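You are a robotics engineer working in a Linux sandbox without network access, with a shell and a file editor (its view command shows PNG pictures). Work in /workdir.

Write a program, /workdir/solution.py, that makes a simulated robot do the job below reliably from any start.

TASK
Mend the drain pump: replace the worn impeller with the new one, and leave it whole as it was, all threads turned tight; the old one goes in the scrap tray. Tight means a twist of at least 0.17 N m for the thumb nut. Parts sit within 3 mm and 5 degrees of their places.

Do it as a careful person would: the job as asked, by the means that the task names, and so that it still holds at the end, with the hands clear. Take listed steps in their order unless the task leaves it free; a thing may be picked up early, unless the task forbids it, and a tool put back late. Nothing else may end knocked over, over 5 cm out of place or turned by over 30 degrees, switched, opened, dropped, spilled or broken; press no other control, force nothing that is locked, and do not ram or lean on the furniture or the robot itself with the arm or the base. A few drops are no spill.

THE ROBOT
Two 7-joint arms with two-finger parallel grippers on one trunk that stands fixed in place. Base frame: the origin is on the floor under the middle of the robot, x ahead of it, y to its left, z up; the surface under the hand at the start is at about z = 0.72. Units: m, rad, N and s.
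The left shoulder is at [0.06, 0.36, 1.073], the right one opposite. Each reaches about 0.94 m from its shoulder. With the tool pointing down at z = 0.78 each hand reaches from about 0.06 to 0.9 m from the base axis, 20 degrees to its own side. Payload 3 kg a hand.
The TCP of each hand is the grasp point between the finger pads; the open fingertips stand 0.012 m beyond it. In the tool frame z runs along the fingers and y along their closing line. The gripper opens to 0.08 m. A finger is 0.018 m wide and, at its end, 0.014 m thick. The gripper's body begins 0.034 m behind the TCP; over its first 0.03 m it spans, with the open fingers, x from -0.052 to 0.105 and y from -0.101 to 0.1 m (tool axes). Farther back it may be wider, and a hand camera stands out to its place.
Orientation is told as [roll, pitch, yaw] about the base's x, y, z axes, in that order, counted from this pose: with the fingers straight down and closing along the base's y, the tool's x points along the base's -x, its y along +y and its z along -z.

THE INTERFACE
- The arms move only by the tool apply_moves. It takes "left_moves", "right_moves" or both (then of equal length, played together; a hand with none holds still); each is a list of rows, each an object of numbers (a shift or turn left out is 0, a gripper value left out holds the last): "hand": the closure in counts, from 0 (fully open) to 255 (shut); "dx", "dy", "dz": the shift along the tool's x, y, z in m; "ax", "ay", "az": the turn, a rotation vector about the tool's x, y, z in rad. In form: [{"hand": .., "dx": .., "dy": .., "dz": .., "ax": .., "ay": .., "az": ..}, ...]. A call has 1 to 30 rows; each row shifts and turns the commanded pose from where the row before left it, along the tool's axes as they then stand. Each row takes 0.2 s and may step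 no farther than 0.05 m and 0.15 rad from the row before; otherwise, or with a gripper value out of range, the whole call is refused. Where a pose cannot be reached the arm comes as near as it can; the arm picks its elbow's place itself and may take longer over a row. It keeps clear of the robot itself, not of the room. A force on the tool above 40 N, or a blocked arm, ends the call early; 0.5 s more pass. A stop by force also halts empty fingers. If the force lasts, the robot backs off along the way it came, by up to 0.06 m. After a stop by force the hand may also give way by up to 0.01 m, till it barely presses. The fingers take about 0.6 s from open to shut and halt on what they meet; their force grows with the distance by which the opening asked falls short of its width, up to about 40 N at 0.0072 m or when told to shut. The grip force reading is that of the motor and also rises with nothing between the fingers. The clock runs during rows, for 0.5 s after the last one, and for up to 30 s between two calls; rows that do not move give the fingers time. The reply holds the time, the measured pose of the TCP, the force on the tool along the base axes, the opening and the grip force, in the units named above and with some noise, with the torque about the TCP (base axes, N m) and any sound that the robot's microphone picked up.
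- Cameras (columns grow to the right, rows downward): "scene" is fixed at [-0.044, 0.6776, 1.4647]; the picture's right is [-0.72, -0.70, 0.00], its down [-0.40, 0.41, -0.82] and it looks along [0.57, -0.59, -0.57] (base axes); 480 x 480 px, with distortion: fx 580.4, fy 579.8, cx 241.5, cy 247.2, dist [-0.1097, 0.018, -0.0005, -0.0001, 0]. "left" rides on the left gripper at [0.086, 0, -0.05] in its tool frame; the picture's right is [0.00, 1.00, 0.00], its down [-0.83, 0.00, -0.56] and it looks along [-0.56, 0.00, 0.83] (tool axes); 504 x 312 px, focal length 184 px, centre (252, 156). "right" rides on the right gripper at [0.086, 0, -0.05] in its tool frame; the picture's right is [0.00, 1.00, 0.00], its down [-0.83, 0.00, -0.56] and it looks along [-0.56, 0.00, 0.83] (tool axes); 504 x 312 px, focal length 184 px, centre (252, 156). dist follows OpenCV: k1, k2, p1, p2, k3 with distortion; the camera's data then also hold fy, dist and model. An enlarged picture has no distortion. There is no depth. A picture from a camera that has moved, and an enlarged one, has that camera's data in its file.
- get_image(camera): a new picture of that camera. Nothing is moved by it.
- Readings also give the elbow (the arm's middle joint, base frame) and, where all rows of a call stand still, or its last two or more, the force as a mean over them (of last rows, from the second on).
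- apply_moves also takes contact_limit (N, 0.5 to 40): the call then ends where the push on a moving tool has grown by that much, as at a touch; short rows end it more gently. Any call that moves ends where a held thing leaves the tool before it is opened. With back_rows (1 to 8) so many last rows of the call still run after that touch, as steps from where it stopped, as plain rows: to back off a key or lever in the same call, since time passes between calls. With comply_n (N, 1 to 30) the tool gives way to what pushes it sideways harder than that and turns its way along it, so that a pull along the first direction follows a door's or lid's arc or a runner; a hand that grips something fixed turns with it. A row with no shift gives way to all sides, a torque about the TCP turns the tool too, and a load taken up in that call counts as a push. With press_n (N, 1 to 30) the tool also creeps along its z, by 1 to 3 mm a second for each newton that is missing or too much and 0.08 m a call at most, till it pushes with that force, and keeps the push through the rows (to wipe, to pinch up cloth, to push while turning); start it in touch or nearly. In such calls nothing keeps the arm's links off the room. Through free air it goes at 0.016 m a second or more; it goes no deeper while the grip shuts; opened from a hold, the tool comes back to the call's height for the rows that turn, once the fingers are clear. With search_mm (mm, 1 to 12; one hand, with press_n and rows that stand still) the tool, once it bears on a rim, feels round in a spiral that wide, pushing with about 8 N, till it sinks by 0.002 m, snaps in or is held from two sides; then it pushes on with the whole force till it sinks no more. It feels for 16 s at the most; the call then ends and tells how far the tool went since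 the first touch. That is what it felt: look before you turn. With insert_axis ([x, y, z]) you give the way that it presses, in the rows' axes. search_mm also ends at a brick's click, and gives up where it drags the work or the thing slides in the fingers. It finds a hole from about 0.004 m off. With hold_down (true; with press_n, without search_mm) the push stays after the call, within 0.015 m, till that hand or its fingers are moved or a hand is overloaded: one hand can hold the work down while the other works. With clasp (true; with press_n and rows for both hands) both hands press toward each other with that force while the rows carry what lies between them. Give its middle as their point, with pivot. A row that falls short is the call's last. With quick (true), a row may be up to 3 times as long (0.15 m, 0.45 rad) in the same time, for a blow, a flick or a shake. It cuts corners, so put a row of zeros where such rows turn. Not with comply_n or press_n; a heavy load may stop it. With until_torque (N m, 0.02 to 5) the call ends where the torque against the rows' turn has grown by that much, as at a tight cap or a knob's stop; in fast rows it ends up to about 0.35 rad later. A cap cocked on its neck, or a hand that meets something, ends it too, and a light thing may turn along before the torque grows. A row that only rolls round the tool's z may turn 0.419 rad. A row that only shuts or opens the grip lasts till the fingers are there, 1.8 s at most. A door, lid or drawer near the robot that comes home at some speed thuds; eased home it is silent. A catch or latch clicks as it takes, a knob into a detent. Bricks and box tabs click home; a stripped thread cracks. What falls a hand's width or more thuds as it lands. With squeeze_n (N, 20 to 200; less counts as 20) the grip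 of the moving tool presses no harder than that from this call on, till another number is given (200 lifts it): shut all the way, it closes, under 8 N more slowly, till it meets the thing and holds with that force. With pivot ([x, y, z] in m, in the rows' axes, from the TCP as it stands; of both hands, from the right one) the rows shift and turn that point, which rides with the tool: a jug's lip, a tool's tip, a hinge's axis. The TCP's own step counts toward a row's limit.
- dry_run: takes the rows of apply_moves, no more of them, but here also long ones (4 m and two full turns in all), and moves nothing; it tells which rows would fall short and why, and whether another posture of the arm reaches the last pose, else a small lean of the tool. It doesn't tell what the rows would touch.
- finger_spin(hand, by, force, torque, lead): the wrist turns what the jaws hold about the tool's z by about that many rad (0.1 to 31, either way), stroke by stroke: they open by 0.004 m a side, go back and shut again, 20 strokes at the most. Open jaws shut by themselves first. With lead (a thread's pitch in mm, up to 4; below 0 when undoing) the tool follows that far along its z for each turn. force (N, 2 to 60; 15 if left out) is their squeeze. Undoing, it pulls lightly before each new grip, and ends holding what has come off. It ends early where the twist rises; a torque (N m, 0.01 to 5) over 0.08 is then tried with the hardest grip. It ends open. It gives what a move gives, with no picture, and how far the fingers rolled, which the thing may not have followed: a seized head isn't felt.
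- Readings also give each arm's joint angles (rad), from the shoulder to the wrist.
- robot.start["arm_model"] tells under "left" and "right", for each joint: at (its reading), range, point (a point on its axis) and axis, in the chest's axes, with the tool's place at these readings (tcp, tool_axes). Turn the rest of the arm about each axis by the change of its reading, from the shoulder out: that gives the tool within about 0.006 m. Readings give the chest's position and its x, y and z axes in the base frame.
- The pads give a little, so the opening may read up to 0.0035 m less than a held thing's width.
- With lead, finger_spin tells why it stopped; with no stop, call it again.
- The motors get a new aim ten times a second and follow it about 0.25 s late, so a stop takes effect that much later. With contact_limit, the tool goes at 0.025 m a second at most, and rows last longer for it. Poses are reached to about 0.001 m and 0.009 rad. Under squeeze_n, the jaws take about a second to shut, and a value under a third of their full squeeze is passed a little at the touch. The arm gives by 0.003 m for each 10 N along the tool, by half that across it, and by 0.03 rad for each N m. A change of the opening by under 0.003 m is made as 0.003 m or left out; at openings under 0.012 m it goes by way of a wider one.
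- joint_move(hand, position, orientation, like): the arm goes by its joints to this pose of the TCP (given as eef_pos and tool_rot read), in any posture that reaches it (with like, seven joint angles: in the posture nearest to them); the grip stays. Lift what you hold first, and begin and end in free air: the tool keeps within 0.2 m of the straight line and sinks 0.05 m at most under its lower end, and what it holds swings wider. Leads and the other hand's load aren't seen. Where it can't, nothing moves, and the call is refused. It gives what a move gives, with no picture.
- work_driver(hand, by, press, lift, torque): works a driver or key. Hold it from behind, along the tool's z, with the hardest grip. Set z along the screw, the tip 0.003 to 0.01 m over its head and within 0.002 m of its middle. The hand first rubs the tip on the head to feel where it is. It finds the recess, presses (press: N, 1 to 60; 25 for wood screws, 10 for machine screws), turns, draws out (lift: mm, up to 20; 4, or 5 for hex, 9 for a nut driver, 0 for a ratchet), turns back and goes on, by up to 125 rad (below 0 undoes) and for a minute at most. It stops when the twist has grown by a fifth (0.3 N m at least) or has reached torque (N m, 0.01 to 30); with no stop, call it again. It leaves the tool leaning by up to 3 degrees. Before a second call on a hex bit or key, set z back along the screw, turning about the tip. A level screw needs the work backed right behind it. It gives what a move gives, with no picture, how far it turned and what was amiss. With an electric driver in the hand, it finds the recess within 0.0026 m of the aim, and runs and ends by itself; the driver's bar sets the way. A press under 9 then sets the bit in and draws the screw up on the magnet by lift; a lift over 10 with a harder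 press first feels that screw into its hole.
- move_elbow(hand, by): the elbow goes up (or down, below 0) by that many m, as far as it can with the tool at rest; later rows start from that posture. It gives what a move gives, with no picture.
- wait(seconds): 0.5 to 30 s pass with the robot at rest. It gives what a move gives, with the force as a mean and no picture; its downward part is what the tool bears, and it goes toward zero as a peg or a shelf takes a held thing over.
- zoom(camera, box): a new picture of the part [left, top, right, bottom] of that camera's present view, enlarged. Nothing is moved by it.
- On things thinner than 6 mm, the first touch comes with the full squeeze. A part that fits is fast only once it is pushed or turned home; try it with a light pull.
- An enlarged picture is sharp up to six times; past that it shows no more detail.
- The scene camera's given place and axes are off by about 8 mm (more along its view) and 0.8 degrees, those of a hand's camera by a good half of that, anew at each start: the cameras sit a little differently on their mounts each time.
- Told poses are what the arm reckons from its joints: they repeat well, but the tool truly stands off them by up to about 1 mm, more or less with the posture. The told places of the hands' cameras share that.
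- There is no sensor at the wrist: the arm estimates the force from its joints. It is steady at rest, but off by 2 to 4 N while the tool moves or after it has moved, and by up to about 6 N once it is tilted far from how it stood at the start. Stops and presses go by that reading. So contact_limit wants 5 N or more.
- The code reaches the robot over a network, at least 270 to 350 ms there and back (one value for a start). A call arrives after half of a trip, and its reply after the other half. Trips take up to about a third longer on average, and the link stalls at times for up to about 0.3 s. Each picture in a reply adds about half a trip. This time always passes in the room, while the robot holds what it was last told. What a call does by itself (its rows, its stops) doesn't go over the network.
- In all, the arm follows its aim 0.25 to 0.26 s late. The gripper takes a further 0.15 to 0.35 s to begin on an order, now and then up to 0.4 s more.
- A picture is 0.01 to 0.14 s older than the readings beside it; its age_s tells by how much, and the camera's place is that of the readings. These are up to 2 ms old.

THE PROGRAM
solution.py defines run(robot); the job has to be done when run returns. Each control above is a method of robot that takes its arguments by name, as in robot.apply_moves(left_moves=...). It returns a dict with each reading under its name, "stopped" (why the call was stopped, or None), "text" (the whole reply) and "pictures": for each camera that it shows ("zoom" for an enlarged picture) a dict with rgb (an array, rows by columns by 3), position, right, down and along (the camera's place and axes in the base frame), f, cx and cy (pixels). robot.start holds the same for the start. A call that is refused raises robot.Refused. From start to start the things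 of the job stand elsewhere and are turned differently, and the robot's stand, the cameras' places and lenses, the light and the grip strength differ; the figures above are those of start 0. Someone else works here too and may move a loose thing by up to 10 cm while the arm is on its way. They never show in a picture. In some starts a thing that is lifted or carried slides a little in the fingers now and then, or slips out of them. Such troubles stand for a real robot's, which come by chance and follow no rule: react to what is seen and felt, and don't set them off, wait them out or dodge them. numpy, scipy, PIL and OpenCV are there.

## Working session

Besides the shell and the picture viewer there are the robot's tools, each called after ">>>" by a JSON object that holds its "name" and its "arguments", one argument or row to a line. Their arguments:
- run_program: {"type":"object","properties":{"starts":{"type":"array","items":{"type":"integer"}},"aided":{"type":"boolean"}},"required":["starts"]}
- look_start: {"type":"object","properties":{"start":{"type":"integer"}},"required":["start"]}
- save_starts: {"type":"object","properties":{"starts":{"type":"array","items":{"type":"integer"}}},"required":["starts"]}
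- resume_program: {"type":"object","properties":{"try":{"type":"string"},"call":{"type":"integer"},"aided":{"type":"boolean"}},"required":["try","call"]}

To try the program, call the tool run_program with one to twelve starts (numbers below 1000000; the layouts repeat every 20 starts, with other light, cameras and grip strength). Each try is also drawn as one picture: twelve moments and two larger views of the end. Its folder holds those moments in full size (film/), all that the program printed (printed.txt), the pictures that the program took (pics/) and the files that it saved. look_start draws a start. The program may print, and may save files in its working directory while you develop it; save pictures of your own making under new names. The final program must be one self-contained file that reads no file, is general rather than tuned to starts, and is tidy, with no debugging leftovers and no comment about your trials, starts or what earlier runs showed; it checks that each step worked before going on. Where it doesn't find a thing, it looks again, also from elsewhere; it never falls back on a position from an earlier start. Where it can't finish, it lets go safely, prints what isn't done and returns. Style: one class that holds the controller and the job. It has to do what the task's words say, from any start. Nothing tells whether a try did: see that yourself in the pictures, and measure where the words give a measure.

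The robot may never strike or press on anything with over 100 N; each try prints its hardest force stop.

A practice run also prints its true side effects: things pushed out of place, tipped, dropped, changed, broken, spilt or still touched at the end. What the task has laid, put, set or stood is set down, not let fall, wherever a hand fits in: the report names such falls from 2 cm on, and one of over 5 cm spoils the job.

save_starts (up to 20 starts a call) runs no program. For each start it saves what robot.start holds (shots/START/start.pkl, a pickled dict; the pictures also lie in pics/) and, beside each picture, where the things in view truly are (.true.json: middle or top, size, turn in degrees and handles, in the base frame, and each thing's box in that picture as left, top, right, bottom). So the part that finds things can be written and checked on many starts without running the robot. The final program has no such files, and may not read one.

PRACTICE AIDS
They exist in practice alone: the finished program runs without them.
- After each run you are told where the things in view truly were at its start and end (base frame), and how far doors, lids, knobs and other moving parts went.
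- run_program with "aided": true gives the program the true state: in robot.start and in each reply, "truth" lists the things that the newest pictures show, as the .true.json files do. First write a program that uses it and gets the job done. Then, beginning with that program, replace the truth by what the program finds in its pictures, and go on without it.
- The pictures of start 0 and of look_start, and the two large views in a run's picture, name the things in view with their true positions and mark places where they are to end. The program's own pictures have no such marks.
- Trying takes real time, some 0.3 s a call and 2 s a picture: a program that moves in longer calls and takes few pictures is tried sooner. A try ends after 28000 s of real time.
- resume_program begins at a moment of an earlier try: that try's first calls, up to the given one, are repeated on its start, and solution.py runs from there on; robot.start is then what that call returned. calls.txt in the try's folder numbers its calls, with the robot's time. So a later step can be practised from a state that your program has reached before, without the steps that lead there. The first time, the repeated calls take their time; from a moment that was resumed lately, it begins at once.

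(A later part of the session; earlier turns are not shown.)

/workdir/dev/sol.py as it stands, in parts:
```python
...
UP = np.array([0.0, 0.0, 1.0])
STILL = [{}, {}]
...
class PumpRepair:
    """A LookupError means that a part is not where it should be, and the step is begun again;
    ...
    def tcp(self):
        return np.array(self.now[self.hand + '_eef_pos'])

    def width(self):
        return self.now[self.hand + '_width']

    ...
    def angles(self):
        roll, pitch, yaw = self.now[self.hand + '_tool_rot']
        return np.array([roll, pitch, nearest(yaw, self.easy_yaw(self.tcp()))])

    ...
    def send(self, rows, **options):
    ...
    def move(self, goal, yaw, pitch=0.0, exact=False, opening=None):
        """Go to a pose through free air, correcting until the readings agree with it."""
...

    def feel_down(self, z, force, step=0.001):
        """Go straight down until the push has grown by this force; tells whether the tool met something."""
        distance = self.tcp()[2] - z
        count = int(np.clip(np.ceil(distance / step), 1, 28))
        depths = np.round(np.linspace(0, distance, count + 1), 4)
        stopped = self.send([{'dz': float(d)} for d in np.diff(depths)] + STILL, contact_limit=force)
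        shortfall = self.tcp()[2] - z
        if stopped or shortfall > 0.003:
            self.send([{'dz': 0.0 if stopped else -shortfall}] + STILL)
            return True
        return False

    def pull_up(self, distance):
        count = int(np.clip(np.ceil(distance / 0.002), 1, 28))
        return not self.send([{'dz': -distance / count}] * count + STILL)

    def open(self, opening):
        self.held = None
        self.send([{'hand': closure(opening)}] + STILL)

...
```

```bash
cd /workdir; ls runs/036_start6 runs/036_start6/* | head -40; cat runs/036_start6/printed.txt; cat runs/036_start4/printed.txt; ls runs | tail -20; grep -h "^end" runs/036_*/log.txt
```

```text
runs/036_start6/calls.txt
runs/036_start6/data.pkl
runs/036_start6/film.png
runs/036_start6/log.txt
runs/036_start6/printed.txt
runs/036_start6/solution.py

runs/036_start6:
calls.txt
data.pkl
film
film.png
log.txt
pics
printed.txt
solution.py

runs/036_start6/film:
00_0s.png
01_41s.png
02_95s.png
03_125s.png
04_199s.png
05_286s.png
06_425s.png
07_640s.png
08_876s.png
09_1024s.png
10_1140s.png
11_1313s.png

runs/036_start6/pics:
000_left.json
000_left.png
000_right.json
000_right.png
000_scene.json
000_scene.png
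003_right.json
003_right.png
Trying again: the cover slipped out of the fingers.
Trying again: the wear plate slipped out of the fingers.
Stopped: the wear plate is not to be found. Not done: refit wear plate; refit strainer; refit cover; refit thumb nut 1; refit thumb nut 2; refit thumb nut 3; tighten thumb nut 3; tighten thumb nut 2; tighten thumb nut 1.
The pump is mended.
030_start15
030_start16
030_start19
031_start19
032_start15
033_start15
034_start15
035_start15
036_start1
036_start10
036_start11
036_start14
036_start15
036_start2
036_start3
036_start4
036_start6
036_start7
036_start8
036_start9
end 1520.5 pics 90 cpu 15
end 2240.8 pics 93 cpu 13
end 2552.0 pics 93 cpu 15
end 2331.9 pics 94 cpu 15
end 2546.4 pics 95 cpu 14
end 2339.2 pics 97 cpu 15
end 2492.5 pics 108 cpu 16
end 2209.6 pics 87 cpu 13
end 1312.8 pics 96 cpu 15
end 1387.3 pics 91 cpu 15
end 2447.5 pics 95 cpu 14
end 2269.1 pics 88 cpu 13
```

```bash
cd /workdir; awk '/== fit the new impeller/,/== refit shaft cap/' runs/036_start3/log.txt | grep -v "fit look_at_hold\|travel" | cut -c1-200 | head -70
```

```text
== fit the new impeller t 960.1 #315
      fit measure pic 48 #317 [422.3, -173.8, 720.0] d [0.33, 0.19, 0.03] yaw -0.0 lean 0.0 q 0.69 [([0.422, -0.173, 0.735], 66.0, 0)]
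      fit measure pic 48 #317 [422.4, -173.8, 720.1] d [0.03, -0.0, 0.03] yaw 5.4 lean 0.0 q 0.61 [([0.422, -0.173, 0.735], 66.0, 0)]
      fit measure pic 49 #325 [422.3, -173.8, 720.1] d [-0.04, 0.02, 0.08] yaw 5.4 lean 0.0 q 0.61 [([0.422, -0.173, 0.735], 66.0, 0)]
    feel_down left [0.754, 10, 0.003] -> False tcp [422.8, -174.0, 753.7] yaw -69.5 F [-1.7, 1.0, 1.0] w 0.0266 g 0.0  
      fit note_hold pic 50 #334 [422.6, -173.5, 720.0] d [-0.17, 0.16, -0.13] yaw 5.9 lean 0.0 q 0.86 [([0.422, -0.173, 0.735], 66.0, 0)]
    note_hold left ['new impeller', 0.0003] -> None tcp [422.8, -174.0, 753.7] yaw -69.5 F [-1.6, 1.0, 1.1] w 0.0148 g 38.1  off [0.74, -0.11, 33.74]
    hold_is_unchanged left ['new impeller'] -> True tcp [441.1, 130.6, 841.6] yaw 14.2 F [-3.9, 0.0, -2.3] w 0.0148 g 38.5  
      ! #344 apply_moves stopped in row 8 (left hand): the force on the tool changed by as much as was asked; the commanded pose now lies on the row's line [0.4419, 0.1299, 0.8329] [-2.4, -1.8, -3.3] 
    feel_down left [0.79, 12, 0.0008] -> True tcp [441.9, 129.9, 832.9] yaw 14.2 F [-3.0, -2.0, -4.4] w 0.0148 g 37.5  
    pull_up left [0.0081] -> True tcp [441.1, 130.7, 842.1] yaw 14.2 F [-0.4, 0.7, -3.2] w 0.0148 g 38.1  
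    hold_is_unchanged left ['new impeller'] -> True tcp [441.1, 130.7, 842.1] yaw 14.2 F [-0.4, 0.7, -3.2] w 0.0148 g 38.1  
      ! #354 apply_moves stopped in row 6 (left hand): the force on the tool changed by as much as was asked; the commanded pose now lies on the row's line [0.4418, 0.1305, 0.8358] [-1.2, 1.1, -3.3] 0
    feel_down left [0.79, 12, 0.0008] -> True tcp [441.8, 130.5, 835.8] yaw 14.3 F [-1.2, 0.6, -4.6] w 0.0146 g 38.2  
    pull_up left [0.0052] -> True tcp [441.8, 130.9, 842.1] yaw 14.3 F [-0.4, 1.6, -0.5] w 0.0146 g 38.1  
    hold_is_unchanged left ['new impeller'] -> True tcp [441.8, 130.9, 842.1] yaw 14.3 F [-0.4, 1.6, -0.5] w 0.0146 g 38.1  
      ! #364 apply_moves stopped in row 7 (left hand): the force on the tool changed by as much as was asked; the commanded pose now lies on the row's line [0.4406, 0.1294, 0.8342] [-0.2, 1.6, 2.7] 0.
    feel_down left [0.79, 12, 0.0008] -> True tcp [440.5, 129.4, 834.2] yaw 14.3 F [2.2, 1.9, 1.6] w 0.0146 g 38.0  
    pull_up left [0.0068] -> True tcp [439.7, 129.8, 840.8] yaw 14.3 F [-3.2, 2.9, -1.0] w 0.0146 g 38.1  
    hold_is_unchanged left ['new impeller'] -> True tcp [439.7, 129.8, 840.8] yaw 14.3 F [-3.2, 2.9, -1.0] w 0.0146 g 38.1  
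      ! #374 apply_moves stopped in row 8 (left hand): the force on the tool changed by as much as was asked; the commanded pose now lies on the row's line [0.4416, 0.1303, 0.8332] [2.6, -0.3, -4.8] 0
    feel_down left [0.79, 12, 0.0008] -> True tcp [441.6, 130.3, 833.2] yaw 14.3 F [2.0, -0.1, -5.8] w 0.0146 g 38.5  
    pull_up left [0.0078] -> True tcp [441.7, 131.4, 843.0] yaw 14.3 F [-1.8, -0.2, -3.5] w 0.0146 g 38.0  
    hold_is_unchanged left ['new impeller'] -> True tcp [441.7, 131.4, 843.0] yaw 14.3 F [-1.8, -0.2, -3.5] w 0.0146 g 38.0  
      ! #384 apply_moves stopped in row 7 (left hand): the force on the tool changed by as much as was asked; the commanded pose now lies on the row's line [0.442, 0.13, 0.8344] [-1.1, 0.8, 0.7] 0.014
    feel_down left [0.79, 12, 0.0008] -> True tcp [442.0, 130.0, 834.4] yaw 14.3 F [-1.2, 0.8, 0.3] w 0.0146 g 37.9  
    pull_up left [0.0066] -> True tcp [441.6, 129.5, 841.0] yaw 14.3 F [-1.6, 1.0, -0.6] w 0.0146 g 37.9  
    hold_is_unchanged left ['new impeller'] -> False tcp [441.6, 129.5, 841.0] yaw 14.3 F [-1.6, 1.0, -0.6] w 0.0146 g 37.9  
    parking_place left ['new impeller', {'left'}] -> (array([0.604, 0.19 , 0.72 ]), np.float64(0.0)) tcp [441.6, 129.5, 841.0] yaw 14.3 F [-1.6, 1.0, -0.6] w 0.0146 g 37.9  
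    feel_down left [0.7679, 8, 0.005] -> False tcp [603.9, 190.1, 767.9] yaw 0.1 F [-1.7, 2.3, 0.1] w 0.0146 g 38.2  
      ! #391 apply_moves stopped in row 19 (left hand): the force on the tool changed by as much as was asked; the commanded pose now lies on the row's lin [0.604, 0.1901, 0.7537] [-0.3, 0.9, -0.5] 0.
    feel_down left [0.7459, 6] -> True tcp [604.0, 190.1, 753.7] yaw 0.1 F [-0.3, 0.8, -0.7] w 0.0146 g 37.4  
    set_down left ['new impeller', [0.604, 0.19, 0.72], 0.0] -> True tcp [603.7, 190.0, 900.5] yaw 0.1 F [-1.3, 2.8, 0.7] w 0.0266 g 0.1  
== fit the new impeller t 1103.2 #395
      fit measure pic 57 #397 [603.1, 189.8, 720.1] d [-0.15, -0.01, 0.14] yaw 0.0 lean 0.0 q 0.81 [([0.602, 0.19, 0.735], 142.0, 0)]
      fit measure pic 57 #397 [603.1, 189.8, 720.2] d [0.03, -0.0, 0.08] yaw 81.2 lean 0.0 q 0.73 [([0.602, 0.19, 0.735], 142.0, 0)]
      fit measure pic 58 #405 [603.3, 189.8, 719.3] d [0.18, -0.0, -0.73] yaw 81.5 lean 0.0 q 0.52 [([0.602, 0.19, 0.735], 142.0, 0)]
    feel_down left [0.754, 10, 0.003] -> False tcp [603.2, 189.8, 754.6] yaw 6.3 F [-2.2, 1.1, 0.6] w 0.0266 g 0.0  
      fit note_hold pic 59 #411 [603.4, 189.8, 719.5] d [0.1, -0.1, 0.26] yaw 82.0 lean 0.0 q 0.85 [([0.602, 0.19, 0.735], 142.0, 0)]
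    note_hold left ['new impeller', 0.0003] -> None tcp [603.2, 189.7, 754.7] yaw 6.3 F [-2.0, 1.2, -0.2] w 0.0148 g 38.0  off [-0.23, -0.11, 35.16]
    hold_is_unchanged left ['new impeller'] -> False tcp [439.9, 130.4, 843.2] yaw 14.1 F [-1.0, 2.1, -0.2] w 0.0148 g 38.5  
    parking_place left ['new impeller', {'left'}] -> (array([0.604, 0.19 , 0.72 ]), np.float64(0.0)) tcp [439.9, 130.4, 843.2] yaw 14.1 F [-1.0, 2.1, -0.2] w 0.0148 g 38.5  
    feel_down left [0.7693, 8, 0.005] -> False tcp [604.7, 189.5, 769.9] yaw -0.1 F [-0.6, 1.4, 0.7] w 0.0148 g 37.8  
      ! #424 apply_moves stopped in row 18 (left hand): the force on the tool changed by as much as was asked; the commanded pose now lies on the row's lin [0.6044, 0.1892, 0.7548] [-2.2, -0.1, 1.7] 0
    feel_down left [0.7473, 6] -> True tcp [604.4, 189.2, 754.8] yaw -0.1 F [-2.3, 0.0, 1.6] w 0.0148 g 37.9  
    set_down left ['new impeller', [0.604, 0.19, 0.72], 0.0] -> True tcp [604.4, 189.7, 900.2] yaw -0.1 F [-1.0, 2.1, 0.0] w 0.0269 g 0.0  
== fit the new impeller t 1170.0 #428
      fit measure pic 61 #430 [604.1, 189.0, 720.1] d [0.46, -0.0, 0.06] yaw 0.0 lean 0.0 q 0.83 [([0.603, 0.189, 0.735], 136.0, 0)]
      fit measure pic 61 #430 [604.2, 189.0, 720.1] d [0.07, 0.01, 0.02] yaw 75.3 lean 0.0 q 0.78 [([0.603, 0.189, 0.735], 136.0, 0)]
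      fit measure pic 62 #437 [604.1, 189.2, 719.9] d [-0.01, 0.17, -0.05] yaw 75.0 lean 0.0 q 0.72 [([0.603, 0.189, 0.735], 136.0, 0)]
    feel_down left [0.754, 10, 0.003] -> False tcp [603.6, 189.1, 753.6] yaw -0.1 F [-2.4, 1.0, 0.2] w 0.0269 g 0.0  
      fit note_hold pic 63 #446 [603.9, 189.0, 719.8] d [-0.2, 0.04, -0.1] yaw 75.5 lean 0.0 q 0.80 [([0.603, 0.189, 0.735], 136.0, 0)]
    note_hold left ['new impeller', 0.0003] -> None tcp [603.6, 189.1, 753.6] yaw -0.1 F [-2.3, 1.0, 0.2] w 0.0146 g 38.0  off [-0.11, 0.04, 33.76]
    hold_is_unchanged left ['new impeller'] -> True tcp [440.2, 130.2, 841.2] yaw 14.1 F [-1.4, 1.4, -1.4] w 0.0146 g 37.5  
      ! #455 apply_moves stopped in row 9 (left hand): the force on the tool changed by as much as was asked; the commanded pose now lies on the row's line [0.4412, 0.1296, 0.8323] [-2.2, 1.9, -2.3] 0
    feel_down left [0.7901, 12, 0.0008] -> True tcp [441.2, 129.6, 832.3] yaw 14.1 F [-2.2, 1.6, -3.1] w 0.0146 g 37.9  
    pull_up left [0.0088] -> True tcp [440.4, 129.8, 841.5] yaw 14.1 F [-2.4, 0.8, -0.8] w 0.0146 g 37.6  
    hold_is_unchanged left ['new impeller'] -> True tcp [440.4, 129.8, 841.5] yaw 14.1 F [-2.4, 0.8, -0.8] w 0.0146 g 37.6  
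      ! #463 apply_moves stopped in row 7 (left hand): the force on the tool changed by as much as was asked; the commanded pose now lies on the row's line [0.4417, 0.1299, 0.8344] [-3.3, 4.2, 2.0] 0.
    feel_down left [0.7901, 12, 0.0008] -> True tcp [441.7, 129.9, 834.4] yaw 14.1 F [-3.0, 3.7, 0.6] w 0.0146 g 38.0  
    pull_up left [0.0067] -> True tcp [441.3, 130.0, 841.4] yaw 14.1 F [-0.7, 1.1, -1.2] w 0.0146 g 37.7  
    hold_is_unchanged left ['new impeller'] -> True tcp [441.3, 130.0, 841.4] yaw 14.1 F [-0.7, 1.1, -1.2] w 0.0146 g 37.7  
      ! #469 apply_moves stopped in row 6 (left hand): the force on the tool changed by as much as was asked; the commanded pose now lies on the row's line [0.4403, 0.1296, 0.8346] [-1.8, 1.7, 2.7] 0.
    feel_down left [0.7901, 12, 0.0008] -> True tcp [440.2, 129.6, 834.6] yaw 14.1 F [0.5, 1.9, 1.6] w 0.0146 g 38.4  
    pull_up left [0.0065] -> True tcp [439.5, 129.7, 840.8] yaw 14.1 F [-2.2, 1.0, 0.0] w 0.0146 g 38.2  
    hold_is_unchanged left ['new impeller'] -> True tcp [439.5, 129.7, 840.8] yaw 14.1 F [-2.2, 1.0, 0.0] w 0.0146 g 38.2  
      ! #474 apply_moves stopped in row 8 (left hand): the force on the tool changed by as much as was asked; the commanded pose now lies on the row's line [0.4407, 0.13, 0.8334] [-2.0, -0.2, -0.9] 0.
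    feel_down left [0.7901, 12, 0.0008] -> True tcp [440.7, 130.0, 833.4] yaw 14.1 F [-1.5, -0.6, -1.9] w 0.0146 g 38.1  
    pull_up left [0.0077] -> True tcp [440.3, 131.0, 841.9] yaw 14.1 F [-1.6, 2.4, -1.6] w 0.0146 g 37.4  
    hold_is_unchanged left ['new impeller'] -> True tcp [440.3, 131.0, 841.9] yaw 14.1 F [-1.6, 2.4, -1.6] w 0.0146 g 37.4  
```

```bash
cd /workdir; for s in 1 2 4 6 7 8 9 10 11 14 15; do echo "-- $s"; awk '/== fit the new impeller/,/== refit shaft cap/' runs/036_start$s/log.txt | grep "feel_down\|stands_proud\|note_hold left\|note_hold right" | tail -n +2| sed -e 's/yaw [-0-9.]* //' -e 's/ g .*off/ off/' | cut -c4-150 | head -9; done
```

```text
-- 1
 note_hold left ['new impeller', 0.0003] -> None tcp [418.6, -45.7, 754.7] F [0.0, 0.5, -0.2] w 0.015 off [0.36, 0.17, 34.7]
 feel_down left [0.791, 12, 0.0008] -> True tcp [391.1, 79.8, 833.0] F [4.1, 0.6, -1.1] w 0.0146 g 44.6  
   fit stands_proud pic 52 #369 [390.3, 79.7, 798.5] d [0.01, -0.25, 0.16] lean 0.0 q 0.67 [([0.39, 0.08, 0.813], 22.0, 1)]
 stands_proud left ['new impeller', [0.3903, 0.0799, 0.7643]] -> 0.0342 tcp [390.5, 79.8, 850.3] F [1.2, 1.7, 0.6] w 0.0267 g 0.1  
 feel_down left [0.7747, 30] -> True tcp [390.9, 79.0, 789.5] F [1.1, -0.1, 1.0] w 0.0216 g 0.0  
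   fit stands_proud pic 53 #379 [390.3, 79.8, 764.1] d [0.03, -0.14, 0.31] lean 0.0 q 0.75 [([0.39, 0.08, 0.779], 22.0, 0)]
 stands_proud left ['new impeller', [0.3903, 0.0799, 0.7643]] -> -0.0002 tcp [390.5, 80.7, 850.4] F [-0.3, 0.1, -0.9] w 0.0265 g 0.0  
-- 2
 note_hold left ['new impeller', 0.0003] -> None tcp [500.7, 249.5, 754.5] F [0.2, -0.4, 1.2] w 0.015 off [-0.3, -0.16, 34.12]
 feel_down left [0.7904, 12, 0.0008] -> True tcp [390.7, 229.7, 834.2] F [0.2, -1.1, -1.1] w 0.0148 g 33.4  
 feel_down left [0.7904, 12, 0.0008] -> True tcp [391.0, 230.0, 832.7] F [0.8, 0.1, 0.6] w 0.0148 g 33.2  
 feel_down left [0.7904, 12, 0.0008] -> True tcp [389.7, 229.4, 832.1] F [2.5, -2.1, -4.0] w 0.0148 g 33.5  
   fit stands_proud pic 60 #426 [390.3, 229.6, 798.1] d [-0.01, -0.04, 0.27] lean 0.0 q 0.74 [([0.39, 0.23, 0.813], 152.0, 0)]
 stands_proud left ['new impeller', [0.3904, 0.2297, 0.7643]] -> 0.0338 tcp [389.3, 229.9, 851.1] F [0.4, -0.8, -0.8] w 0.0269 g 0.0  
 feel_down left [0.7747, 30] -> True tcp [389.8, 229.7, 789.3] F [1.5, -0.6, 1.9] w 0.0218 g 0.1  
   fit stands_proud pic 61 #431 [390.3, 229.7, 764.5] d [-0.01, 0.06, 1.22] lean 0.0 q 0.82 [([0.39, 0.23, 0.779], 152.0, 0)]
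 stands_proud left ['new impeller', [0.3904, 0.2297, 0.7643]] -> 0.0002 tcp [389.6, 229.1, 849.8] F [0.6, 0.0, -0.6] w 0.0267 g 0.0  
-- 4
 note_hold left ['new impeller', 0.0003] -> None tcp [557.4, 119.9, 754.1] F [-1.0, 1.6, 0.1] w 0.0146 off [0.38, -0.03, 34.18]
 feel_down left [0.7905, 12, 0.0008] -> True tcp [441.2, 80.1, 798.0] F [2.3, -1.0, 1.0] w 0.0146 g 38.1  
 feel_down left [0.7828, 28, 0.0008] -> True tcp [441.6, 79.8, 794.6] F [-0.5, 1.5, 1.4] w 0.0146 g 37.8  
   fit stands_proud pic 52 #364 [440.7, 80.5, 764.1] d [-0.0, -0.15, 0.26] lean 0.0 q 0.79 [([0.44, 0.08, 0.779], 87.0, 0)]
 stands_proud left ['new impeller', [0.4407, 0.0807, 0.7643]] -> -0.0002 tcp [441.5, 80.6, 815.8] F [0.0, 1.9, -0.3] w 0.0266 g 0.0  
-- 6
 note_hold left ['new impeller', 0.0003] -> None tcp [345.5, 157.7, 754.7] F [-0.2, 1.3, 0.6] w 0.015 off [-0.2, 0.0, 34.54]
 feel_down left [0.7908, 12, 0.0008] -> True tcp [440.4, 180.0, 835.6] F [0.7, 1.1, -0.2] w 0.015 g 37.7  
 feel_down left [0.7908, 12, 0.0008] -> True tcp [440.7, 180.1, 823.8] F [-0.5, 2.5, -4.1] w 0.015 g 36.8  
   fit stands_proud pic 56 #363 [440.1, 180.0, 789.5] d [-0.03, -0.07, 0.24] lean 0.0 q 0.72 [([0.44, 0.18, 0.804], 29.0, 2)]
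 stands_proud left ['new impeller', [0.4401, 0.1801, 0.7643]] -> 0.0252 tcp [439.8, 180.9, 841.9] F [0.6, 2.2, 0.0] w 0.027 g 0.1  
 feel_down left [0.7747, 30] -> True tcp [440.2, 180.2, 789.4] F [-0.9, 2.0, 2.4] w 0.022 g 0.1  
   fit stands_proud pic 57 #368 [440.1, 180.2, 764.4] d [-0.01, 0.09, 0.06] lean 0.0 q 0.77 [([0.44, 0.18, 0.779], 29.0, 0)]
 stands_proud left ['new impeller', [0.4401, 0.1801, 0.7643]] -> 0.0001 tcp [440.0, 180.6, 840.4] F [-0.1, 2.6, 1.2] w 0.027 g 0.0  
-- 7
 note_hold left ['new impeller', 0.0003] -> None tcp [459.8, 132.2, 754.2] F [-1.2, 1.8, 0.4] w 0.0147 off [0.5, -0.14, 34.11]
 feel_down left [0.7904, 12, 0.0008] -> True tcp [590.5, 129.8, 798.1] F [0.9, -0.1, 0.8] w 0.0147 g 44.2  
 feel_down left [0.7827, 28, 0.0008] -> True tcp [590.5, 129.8, 798.0] F [4.3, 0.8, 0.3] w 0.0147 g 44.0  
   fit stands_proud pic 52 #379 [590.0, 129.9, 764.5] d [0.07, -0.11, -0.29] lean 0.0 q 0.79 [([0.59, 0.13, 0.779], -30.0, 0)]
 stands_proud left ['new impeller', [0.5899, 0.13, 0.7643]] -> 0.0002 tcp [589.4, 130.3, 816.0] F [-0.3, 0.4, -0.4] w 0.0267 g 0.0  
-- 8
 note_hold left ['new impeller', 0.0003] -> None tcp [324.2, -6.6, 754.6] F [-1.3, -1.0, 1.1] w 0.0146 off [-0.4, 0.05, 34.45]
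 feel_down left [0.7907, 12, 0.0008] -> True tcp [390.3, 179.9, 836.5] F [-0.9, -0.1, -3.1] w 0.0146 g 34.9  
 feel_down left [0.7907, 12, 0.0008] -> True tcp [390.9, 179.7, 832.7] F [2.0, -2.0, 0.7] w 0.0146 g 35.0  
   fit stands_proud pic 53 #364 [390.6, 180.0, 798.9] d [-0.05, -0.05, 0.09] lean 0.0 q 0.76 [([0.391, 0.18, 0.813], -90.0, 2)]
 stands_proud left ['new impeller', [0.3906, 0.1801, 0.7643]] -> 0.0346 tcp [390.8, 179.8, 850.8] F [0.4, 0.1, 0.6] w 0.0266 g 0.1  
 feel_down left [0.7747, 30] -> True tcp [390.9, 179.7, 822.2] F [-0.8, -1.1, 0.6] w 0.0216 g 0.1  
   fit stands_proud pic 54 #369 [390.6, 180.0, 796.4] d [-0.0, -0.08, 0.09] lean 0.0 q 0.60 [([0.391, 0.18, 0.81], -91.0, 5)]
 stands_proud left ['new impeller', [0.3906, 0.1801, 0.7643]] -> 0.0321 tcp [390.7, 179.9, 851.0] F [0.0, -0.5, -1.0] w 0.0266 g 0.0  
 feel_down left [0.7728, 34] -> True tcp [390.2, 180.2, 789.3] F [0.4, -0.2, 1.3] w 0.0216 g 0.2  
-- 9
 note_hold left ['new impeller', 0.0003] -> None tcp [352.3, -87.1, 754.0] F [0.3, 0.1, 1.8] w 0.0147 off [0.14, -0.01, 34.26]
 feel_down left [0.7906, 12, 0.0008] -> True tcp [440.3, 29.8, 829.9] F [0.3, 0.6, -1.0] w 0.0147 g 38.6  
   fit stands_proud pic 52 #359 [439.8, 29.9, 796.2] d [-0.06, -0.24, 0.39] lean 0.0 q 0.85 [([0.44, 0.03, 0.811], -88.0, 0)]
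 stands_proud left ['new impeller', [0.4398, 0.0302, 0.7643]] -> 0.0319 tcp [440.2, 30.5, 847.7] F [-0.9, 0.1, 0.5] w 0.0266 g 0.0  
 feel_down left [0.7747, 30] -> True tcp [441.4, 29.8, 789.4] F [-0.1, -2.1, 1.3] w 0.0213 g 0.0  
   fit stands_proud pic 53 #366 [439.8, 30.0, 764.3] d [-0.01, -0.21, 0.53] lean 0.0 q 0.83 [([0.44, 0.03, 0.779], -89.0, 0)]
 stands_proud left ['new impeller', [0.4398, 0.0302, 0.7643]] -> 0.0 tcp [438.8, 30.6, 847.7] F [0.7, -0.4, -0.2] w 0.0266 g 0.1  
-- 10
 note_hold left ['new impeller', 0.0003] -> None tcp [301.5, 64.0, 754.0] F [-1.7, 0.2, 2.5] w 0.0149 off [-0.11, -0.11, 34.52]
 feel_down left [0.7908, 12, 0.0008] -> True tcp [390.8, 129.6, 830.0] F [-1.1, 1.1, 1.7] w 0.0149 g 37.0  
   fit stands_proud pic 52 #345 [390.1, 129.6, 795.8] d [-0.07, -0.01, 0.48] lean 0.0 q 0.86 [([0.39, 0.13, 0.811], 151.0, 0)]
 stands_proud left ['new impeller', [0.3901, 0.1296, 0.7643]] -> 0.0315 tcp [389.4, 129.4, 847.6] F [-1.8, 0.2, 0.2] w 0.0269 g 0.1  
 feel_down left [0.7747, 30] -> True tcp [389.9, 129.5, 789.1] F [-0.5, 0.3, 3.1] w 0.0216 g 0.0  
   fit stands_proud pic 53 #350 [390.2, 129.5, 763.9] d [0.04, -0.03, 0.65] lean 0.0 q 0.86 [([0.39, 0.13, 0.779], 151.0, 0)]
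 stands_proud left ['new impeller', [0.3901, 0.1296, 0.7643]] -> -0.0004 tcp [390.0, 129.8, 847.6] F [-2.3, 2.2, -0.1] w 0.0266 g 0.0  
-- 11
 note_hold left ['new impeller', 0.0003] -> None tcp [499.5, 382.8, 754.0] F [-0.4, 0.5, 0.9] w 0.0148 off [0.69, 0.01, 34.46]
 feel_down left [0.754, 10, 0.003] -> False tcp [463.5, 359.5, 754.3] F [-1.6, -0.6, 1.3] w 0.0272 g 0.0  
 note_hold left ['new impeller', 0.0003] -> None tcp [463.5, 359.5, 754.3] F [-1.6, -0.7, 1.3] w 0.0148 off [0.06, 0.04, 34.09]
 feel_down left [0.7904, 12, 0.0008] -> True tcp [440.8, 230.4, 829.5] F [1.0, 0.7, -1.5] w 0.0144 g 42.1  
   fit stands_proud pic 57 #385 [440.0, 230.1, 795.8] d [-0.05, 0.09, 0.04] lean 0.0 q 0.62 [([0.441, 0.23, 0.81], 152.0, 4)]
 stands_proud left ['new impeller', [0.44, 0.23, 0.7643]] -> 0.0315 tcp [438.9, 230.4, 848.5] F [-1.1, 0.9, -0.3] w 0.0264 g 0.0  
 feel_down left [0.7747, 30] -> True tcp [439.1, 230.0, 788.3] F [0.6, 0.4, 1.8] w 0.0216 g 0.1  
   fit stands_proud pic 58 #395 [440.0, 230.3, 764.1] d [-0.06, 0.29, 0.77] lean 0.0 q 0.86 [([0.44, 0.23, 0.779], 152.0, 0)]
 stands_proud left ['new impeller', [0.44, 0.23, 0.7643]] -> -0.0002 tcp [439.6, 230.6, 847.5] F [0.0, 1.7, -0.8] w 0.0268 g 0.1  
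-- 14
 note_hold left ['new impeller', 0.0003] -> None tcp [407.6, -35.2, 754.1] F [-0.1, 1.4, 0.5] w 0.015 off [0.01, -0.05, 33.84]
 feel_down left [0.7901, 12, 0.0008] -> True tcp [440.1, 80.1, 835.1] F [-1.2, 1.0, -0.5] w 0.015 g 36.8  
 feel_down left [0.7901, 12, 0.0008] -> True tcp [440.9, 79.9, 832.2] F [-0.1, 1.3, -0.2] w 0.015 g 37.2  
 feel_down left [0.7901, 12, 0.0008] -> True tcp [440.1, 80.1, 832.1] F [2.7, 1.3, -1.1] w 0.015 g 37.1  
   fit stands_proud pic 54 #367 [440.1, 80.0, 797.8] d [-0.05, 0.01, 0.54] lean 0.0 q 0.84 [([0.44, 0.08, 0.813], -152.0, 1)]
 stands_proud left ['new impeller', [0.4402, 0.08, 0.7643]] -> 0.0335 tcp [440.2, 80.5, 850.8] F [-0.2, 1.1, -1.4] w 0.027 g 0.0  
 feel_down left [0.7747, 30] -> True tcp [440.5, 80.2, 788.7] F [-1.6, 1.4, 0.4] w 0.022 g 0.1  
   fit stands_proud pic 55 #372 [440.2, 80.1, 764.1] d [-0.02, 0.06, 0.32] lean 0.0 q 0.92 [([0.44, 0.08, 0.779], -152.0, 0)]
 stands_proud left ['new impeller', [0.4402, 0.08, 0.7643]] -> -0.0002 tcp [440.0, 80.6, 849.5] F [-2.0, 2.0, -2.1] w 0.027 g 0.0  
-- 15
 note_hold left ['new impeller', 0.0003] -> None tcp [669.2, 56.7, 754.7] F [1.0, 2.3, -0.2] w 0.0146 off [0.02, 0.14, 34.52]
 feel_down left [0.7908, 12, 0.0008] -> True tcp [540.4, -20.1, 835.5] F [1.4, 1.1, -1.3] w 0.0146 g 41.7  
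 feel_down left [0.7908, 12, 0.0008] -> True tcp [540.9, -20.2, 835.4] F [2.7, 0.0, -1.4] w 0.0146 g 41.8  
 feel_down left [0.7908, 12, 0.0008] -> True tcp [540.4, -20.1, 833.2] F [3.5, 1.4, -0.9] w 0.0146 g 42.3  
 feel_down left [0.7908, 12, 0.0008] -> True tcp [539.7, -19.5, 835.5] F [0.7, -2.4, -3.0] w 0.0146 g 42.2  
 feel_down left [0.7908, 12, 0.0008] -> True tcp [540.1, -20.0, 837.4] F [0.2, 4.0, -2.3] w 0.0146 g 42.0  
 feel_down left [0.7908, 12, 0.0008] -> True tcp [542.4, -19.8, 835.0] F [3.4, -0.2, -1.7] w 0.0146 g 42.0  
 feel_down left [0.7908, 12, 0.0008] -> True tcp [538.6, -19.9, 839.9] F [3.4, 1.1, -0.4] w 0.0146 g 42.3  
 feel_down left [0.7908, 12, 0.0008] -> True tcp [540.8, -19.3, 832.7] F [6.5, -2.4, 0.3] w 0.0146 g 42.3  
```

```bash
cd /workdir; sed -n 341,346p runs/036_start3/calls.txt | cut -c1-150; cat > dev/x5.py <<'EOF'

def run(robot):
    s = PumpRepair(robot); s.hand = 'left'
    above, yaw = s.tcp(), s.angles()[2]
    def twist(n, a, dz):
        return [{'dz': dz, 'az': a * (1 if i == 0 else 2 * (-1) ** i)} for i in range(n)]
    def slowtwist(n, a, dz):
        return [{'dz': dz, 'az': a * (1 if (i + 2) // 4 % 2 == 0 else -1)} for i in range(n)]
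    S = {
     'base': lambda: s.send([{'dz': 0.0008}] * 24 + STILL, contact_limit=12),
     'slow': lambda: s.send([{'dz': 0.0005}] * 28 + STILL, contact_limit=20),
     'twist': lambda: s.send(slowtwist(24, 0.06, 0.0008) + STILL, contact_limit=12),
     'press': lambda: (s.send([{'dz': 0.0008}] * 5), s.send([{}] * 6, press_n=8, comply_n=4)),
     'presstwist': lambda: (s.send([{'dz': 0.0008}] * 5), s.send(slowtwist(8, 0.06, 0), press_n=8)),
    }
    for off in ((0, 0), (0.0004, 0), (0, 0.0004)):
        for name, f in S.items():
            s.move(above + [*off, 0], yaw, exact=True)
            try:
                f()
            except robot.Refused as e:
                print(name, 'refused', e); continue
            st = s.now['stopped']
            print(off, name, 'depth %.1f' % ((above[2] - s.tcp()[2]) * 1000), np.round((s.tcp() - above)[:2] * 1000, 1), s.now['left_contact_force'], s.width(), (st or '')[:40])
            d = above[2] - s.tcp()[2]
            s.pull_up(d)
EOF
cat dev/sol.py dev/x5.py > solution.py
```

```text
341 1011.6 s apply_moves
342 1013.1 s apply_moves
343 1013.5 s zoom
344 1016.0 s apply_moves
345 1017.5 s apply_moves
346 1019.8 s apply_moves
```

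>>> {"name": "resume_program", "arguments": {
  "try": "036_start3",
  "call": 343,
  "aided": true
}}

```text
start 3: the program ran to its end; ended at 1221 s after 106 calls; force stops 0; side effects: pump impeller is still touched; picture: runs/037_start3/film.png
truly, at the start (base frame, m): new impeller middle [0.422, -0.173, 0.735], turned 66.0 degrees; yellow strainer middle [0.44, 0.13, 0.809], turned -90.0 degrees; grey pump cover middle [0.455, 0.13, 0.822], turned -90.0 degrees; thumb nut middle [0.5, 0.13, 0.801], turned -90.0 degrees; thumb nut middle [0.41, 0.182, 0.801], turned -90.0 degrees; thumb nut middle [0.41, 0.078, 0.801], turned -90.0 degrees; scrap tray top [0.389, -0.061, 0.724], turned 9.0 degrees; pump leaflet middle [0.73, -0.004, 0.853], turned -100.0 degrees
truly, at the end (base frame, m): new impeller middle [0.44, 0.13, 0.819], turned 157.0 degrees; wear plate middle [0.542, -0.086, 0.731], turned -90.0 degrees; yellow strainer middle [0.567, 0.07, 0.742], turned -90.0 degrees; grey pump cover middle [0.499, 0.333, 0.755], turned -90.0 degrees; red shaft cap middle [0.639, 0.286, 0.727], turned -90.0 degrees; thumb nut middle [0.556, -0.003, 0.729], turned -103.0 degrees; thumb nut middle [0.568, 0.25, 0.729], turned 129.0 degrees; thumb nut middle [0.291, 0.093, 0.729], turned 6.0 degrees; worn impeller middle [0.388, -0.061, 0.739], turned -105.0 degrees; scrap tray top [0.389, -0.061, 0.724], turned 9.0 degrees; scrap tray middle [0.389, -0.061, 0.735], turned 9.0 degrees; pump leaflet middle [0.73, -0.004, 0.853], turned -100.0 degrees
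(0, 0) base depth 7.6 [ 0.8 -0.9] [-1.6, 1.4, -0.4] 0.0146 stopped in row 14 (left hand): the force
(0, 0) slow depth 9.3 [ 1.2 -0.8] [-1.1, 0.3, 12.6] 0.0146 
(0, 0) twist depth 8.8 [ 1.1 -0.3] [-2.5, 1.7, 0.4] 0.0146 stopped in row 18 (left hand): the force
(0, 0) press depth 7.5 [ 1.3 -0.4] [-0.9, 2.9, 8.9] 0.0146 
(0, 0) presstwist depth 8.1 [ 0.9 -0.5] [-5.3, 1.3, 8.7] 0.0146 
(0.0004, 0) base depth 9.5 [ 0.7 -0.5] [-1.6, 1.2, 0.2] 0.0146 stopped in row 20 (left hand): the force
(0.0004, 0) slow depth 8.6 [ 0.8 -0.5] [-3.7, 0.7, 8.4] 0.0146 
(0.0004, 0) twist depth 9.3 [ 0.6 -0.5] [-1.6, 2.5, 0.9] 0.0146 stopped in row 18 (left hand): the force
(0.0004, 0) press depth 6.9 [ 0.6 -0.4] [-2.5, 1.0, 5.7] 0.0146 
(0.0004, 0) presstwist depth 7.8 [ 0.6 -0.3] [-2.1, -2.1, 7.1] 0.0146 
(0, 0.0004) base depth 9.2 [ 0.5 -0.2] [-2.2, 1.7, 1.2] 0.0146 stopped in row 19 (left hand): the force
(0, 0.0004) slow depth 9.2 [ 0.3 -0.7] [-3.1, 0.5, 13.3] 0.0146 
(0, 0.0004) twist depth 9.4 [ 0.4 -0.2] [-0.8, 1.1, 1.9] 0.0146 stopped in row 19 (left hand): the force
(0, 0.0004) press depth 7.4 [ 0.6 -0.4] [-1.7, 1.5, 8.8] 0.0146 
(0, 0.0004) presstwist depth 8.2 [ 0.2 -0.3] [-2.7, 0.2, 7.3] 0.0146
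```

```bash
cd /workdir; grep "stands_proud left \['new" runs/036_start3/log.txt | cut -c1-120; grep "stands_proud left \['new" runs/036_start15/log.txt | cut -c1-120;  awk '/== fit the new impeller/,/== refit shaft cap/' runs/036_start15/log.txt | grep "look_at_hold\|^      !" | cut -c1-100 | head -8
python3 - <<'EOF'
import re
s=open('/workdir/dev/sol.py').read()
old=s[s.index("    def feel_down("):s.index("    def pull_up(")]
new='''    def feel_down(self, z, force, step=0.001):
        """Go straight down until the push has grown by this force; tells whether the tool met something."""
        distance = self.tcp()[2] - z
        depths = np.round(np.linspace(0, distance, int(max(np.ceil(distance / step), 1)) + 1), 4)
        rows, stopped = [{'dz': float(d)} for d in np.diff(depths)] + STILL, None
        while rows and not stopped:
            count = (len(rows) - 1) % 30 + 1
            stopped, rows = self.send(rows[:count], contact_limit=force), rows[count:]
        shortfall = self.tcp()[2] - z
        if stopped or shortfall > 0.003:
            self.send([{'dz': 0.0 if stopped else -shortfall}] + STILL)
            return True
        return False

'''
s=s.replace(old,new)
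open('/workdir/dev/sol.py','w').write(s)
EOF
cat > dev/x5.py <<'EOF'

def run(robot):
    s = PumpRepair(robot); s.hand = 'left'
    above, yaw = s.tcp(), s.angles()[2]
    def tr():
        t = robot.get_image(camera='left')['truth']
        if isinstance(t, dict): t = t['things']
        return [(x['centre'], x['tilt']) for x in t if 'new imp' in x['name']]
    s.move(above + [0.0008, 0, 0], yaw, exact=True)
    s.feel_down(above[2] - 0.0085, 8, 0.0008)
    print(s.tcp(), tr())
    s.open(0.027)
    print(s.tcp(), tr())
    foot = np.array([0.4403, 0.1302, 0.7643])
    for force in (30, 34):
        s.move(foot + 0.088 * UP, yaw, opening=0.022, exact=True)
        s.feel_down(foot[2] + 0.024 - force / 2200, force, 0.0007)
        print(s.tcp(), tr())
EOF
cat dev/sol.py dev/x5.py > solution.py
```

```text
    stands_proud left ['new impeller', [0.4404, 0.13, 0.7643]] -> 0.0343 tcp [441.4, 130.1, 849.6] yaw 14.1 F [-0.9, 1.9
    stands_proud left ['new impeller', [0.4404, 0.13, 0.7643]] -> 0.0012 tcp [439.6, 130.6, 849.9] yaw 14.1 F [-2.8, 0.1
    stands_proud left ['new impeller', [0.5402, -0.0195, 0.7643]] -> 0.0345 tcp [539.0, -18.5, 850.2] yaw 15.7 F [-0.4, 
    stands_proud left ['new impeller', [0.5402, -0.0195, 0.7643]] -> -0.0001 tcp [540.1, -19.5, 850.5] yaw 15.8 F [1.8, 
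      fit look_at_hold pic 50 #364 [669.2, 56.7, 720.2] d [-0.14, -0.01, 0.06] yaw 16.1 lean 0.4 q 0
      fit look_at_hold pic 51 #370 [540.4, -19.5, 807.2] d [0.04, -0.04, 0.0] yaw 30.7 lean 0.6 q 0.
      ! #371 apply_moves stopped in row 7 (left hand): the force on the tool changed by as much as w
      fit look_at_hold pic 52 #374 [539.8, -19.5, 807.7] d [-0.4, 0.06, 0.14] yaw 30.6 lean 1.0 q 0.
      ! #381 apply_moves stopped in row 8 (left hand): the force on the tool changed by as much as w
      fit look_at_hold pic 53 #384 [540.1, -19.3, 807.7] d [-0.4, 0.22, 0.05] yaw 30.4 lean 1.5 q 0.
      ! #386 apply_moves stopped in row 9 (left hand): the force on the tool changed by as much as w
      fit look_at_hold pic 54 #389 [538.9, -19.6, 801.1] d [-0.04, -0.26, 0.16] yaw 29.8 lean 0.4 q 
```

>>> {"name": "resume_program", "arguments": {
  "try": "036_start3",
  "call": 343,
  "aided": true
}}

```text
start 3: the program ran to its end; ended at 1103 s after 34 calls; force stops 1, the hardest at 44 N; side effects: pump impeller is still touched; picture: runs/038_start3/film.png
truly, at the start (base frame, m): new impeller middle [0.422, -0.173, 0.735], turned 66.0 degrees; yellow strainer middle [0.44, 0.13, 0.809], turned -90.0 degrees; grey pump cover middle [0.455, 0.13, 0.822], turned -90.0 degrees; thumb nut middle [0.5, 0.13, 0.801], turned -90.0 degrees; thumb nut middle [0.41, 0.182, 0.801], turned -90.0 degrees; thumb nut middle [0.41, 0.078, 0.801], turned -90.0 degrees; scrap tray top [0.389, -0.061, 0.724], turned 9.0 degrees; pump leaflet middle [0.73, -0.004, 0.853], turned -100.0 degrees
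truly, at the end (base frame, m): new impeller middle [0.44, 0.13, 0.779], turned 150.0 degrees; wear plate middle [0.542, -0.086, 0.731], turned -90.0 degrees; yellow strainer middle [0.567, 0.07, 0.742], turned -90.0 degrees; grey pump cover middle [0.499, 0.333, 0.755], turned -90.0 degrees; red shaft cap middle [0.639, 0.286, 0.727], turned -90.0 degrees; thumb nut middle [0.556, -0.003, 0.729], turned -103.0 degrees; thumb nut middle [0.568, 0.25, 0.729], turned 129.0 degrees; thumb nut middle [0.291, 0.093, 0.729], turned 6.0 degrees; worn impeller middle [0.388, -0.061, 0.739], turned -105.0 degrees; scrap tray top [0.389, -0.061, 0.724], turned 9.0 degrees; scrap tray middle [0.389, -0.061, 0.735], turned 9.0 degrees; pump leaflet middle [0.73, -0.004, 0.853], turned -100.0 degrees
[0.4421 0.1299 0.8352] [([0.44, 0.13, 0.816], 1)]
[0.4421 0.1299 0.8352] [([0.44, 0.13, 0.816], 1)]
[0.4411 0.1295 0.7897] [([0.44, 0.13, 0.779], 0)]
[0.4409 0.1307 0.7897] [([0.44, 0.13, 0.779], 0)]
```

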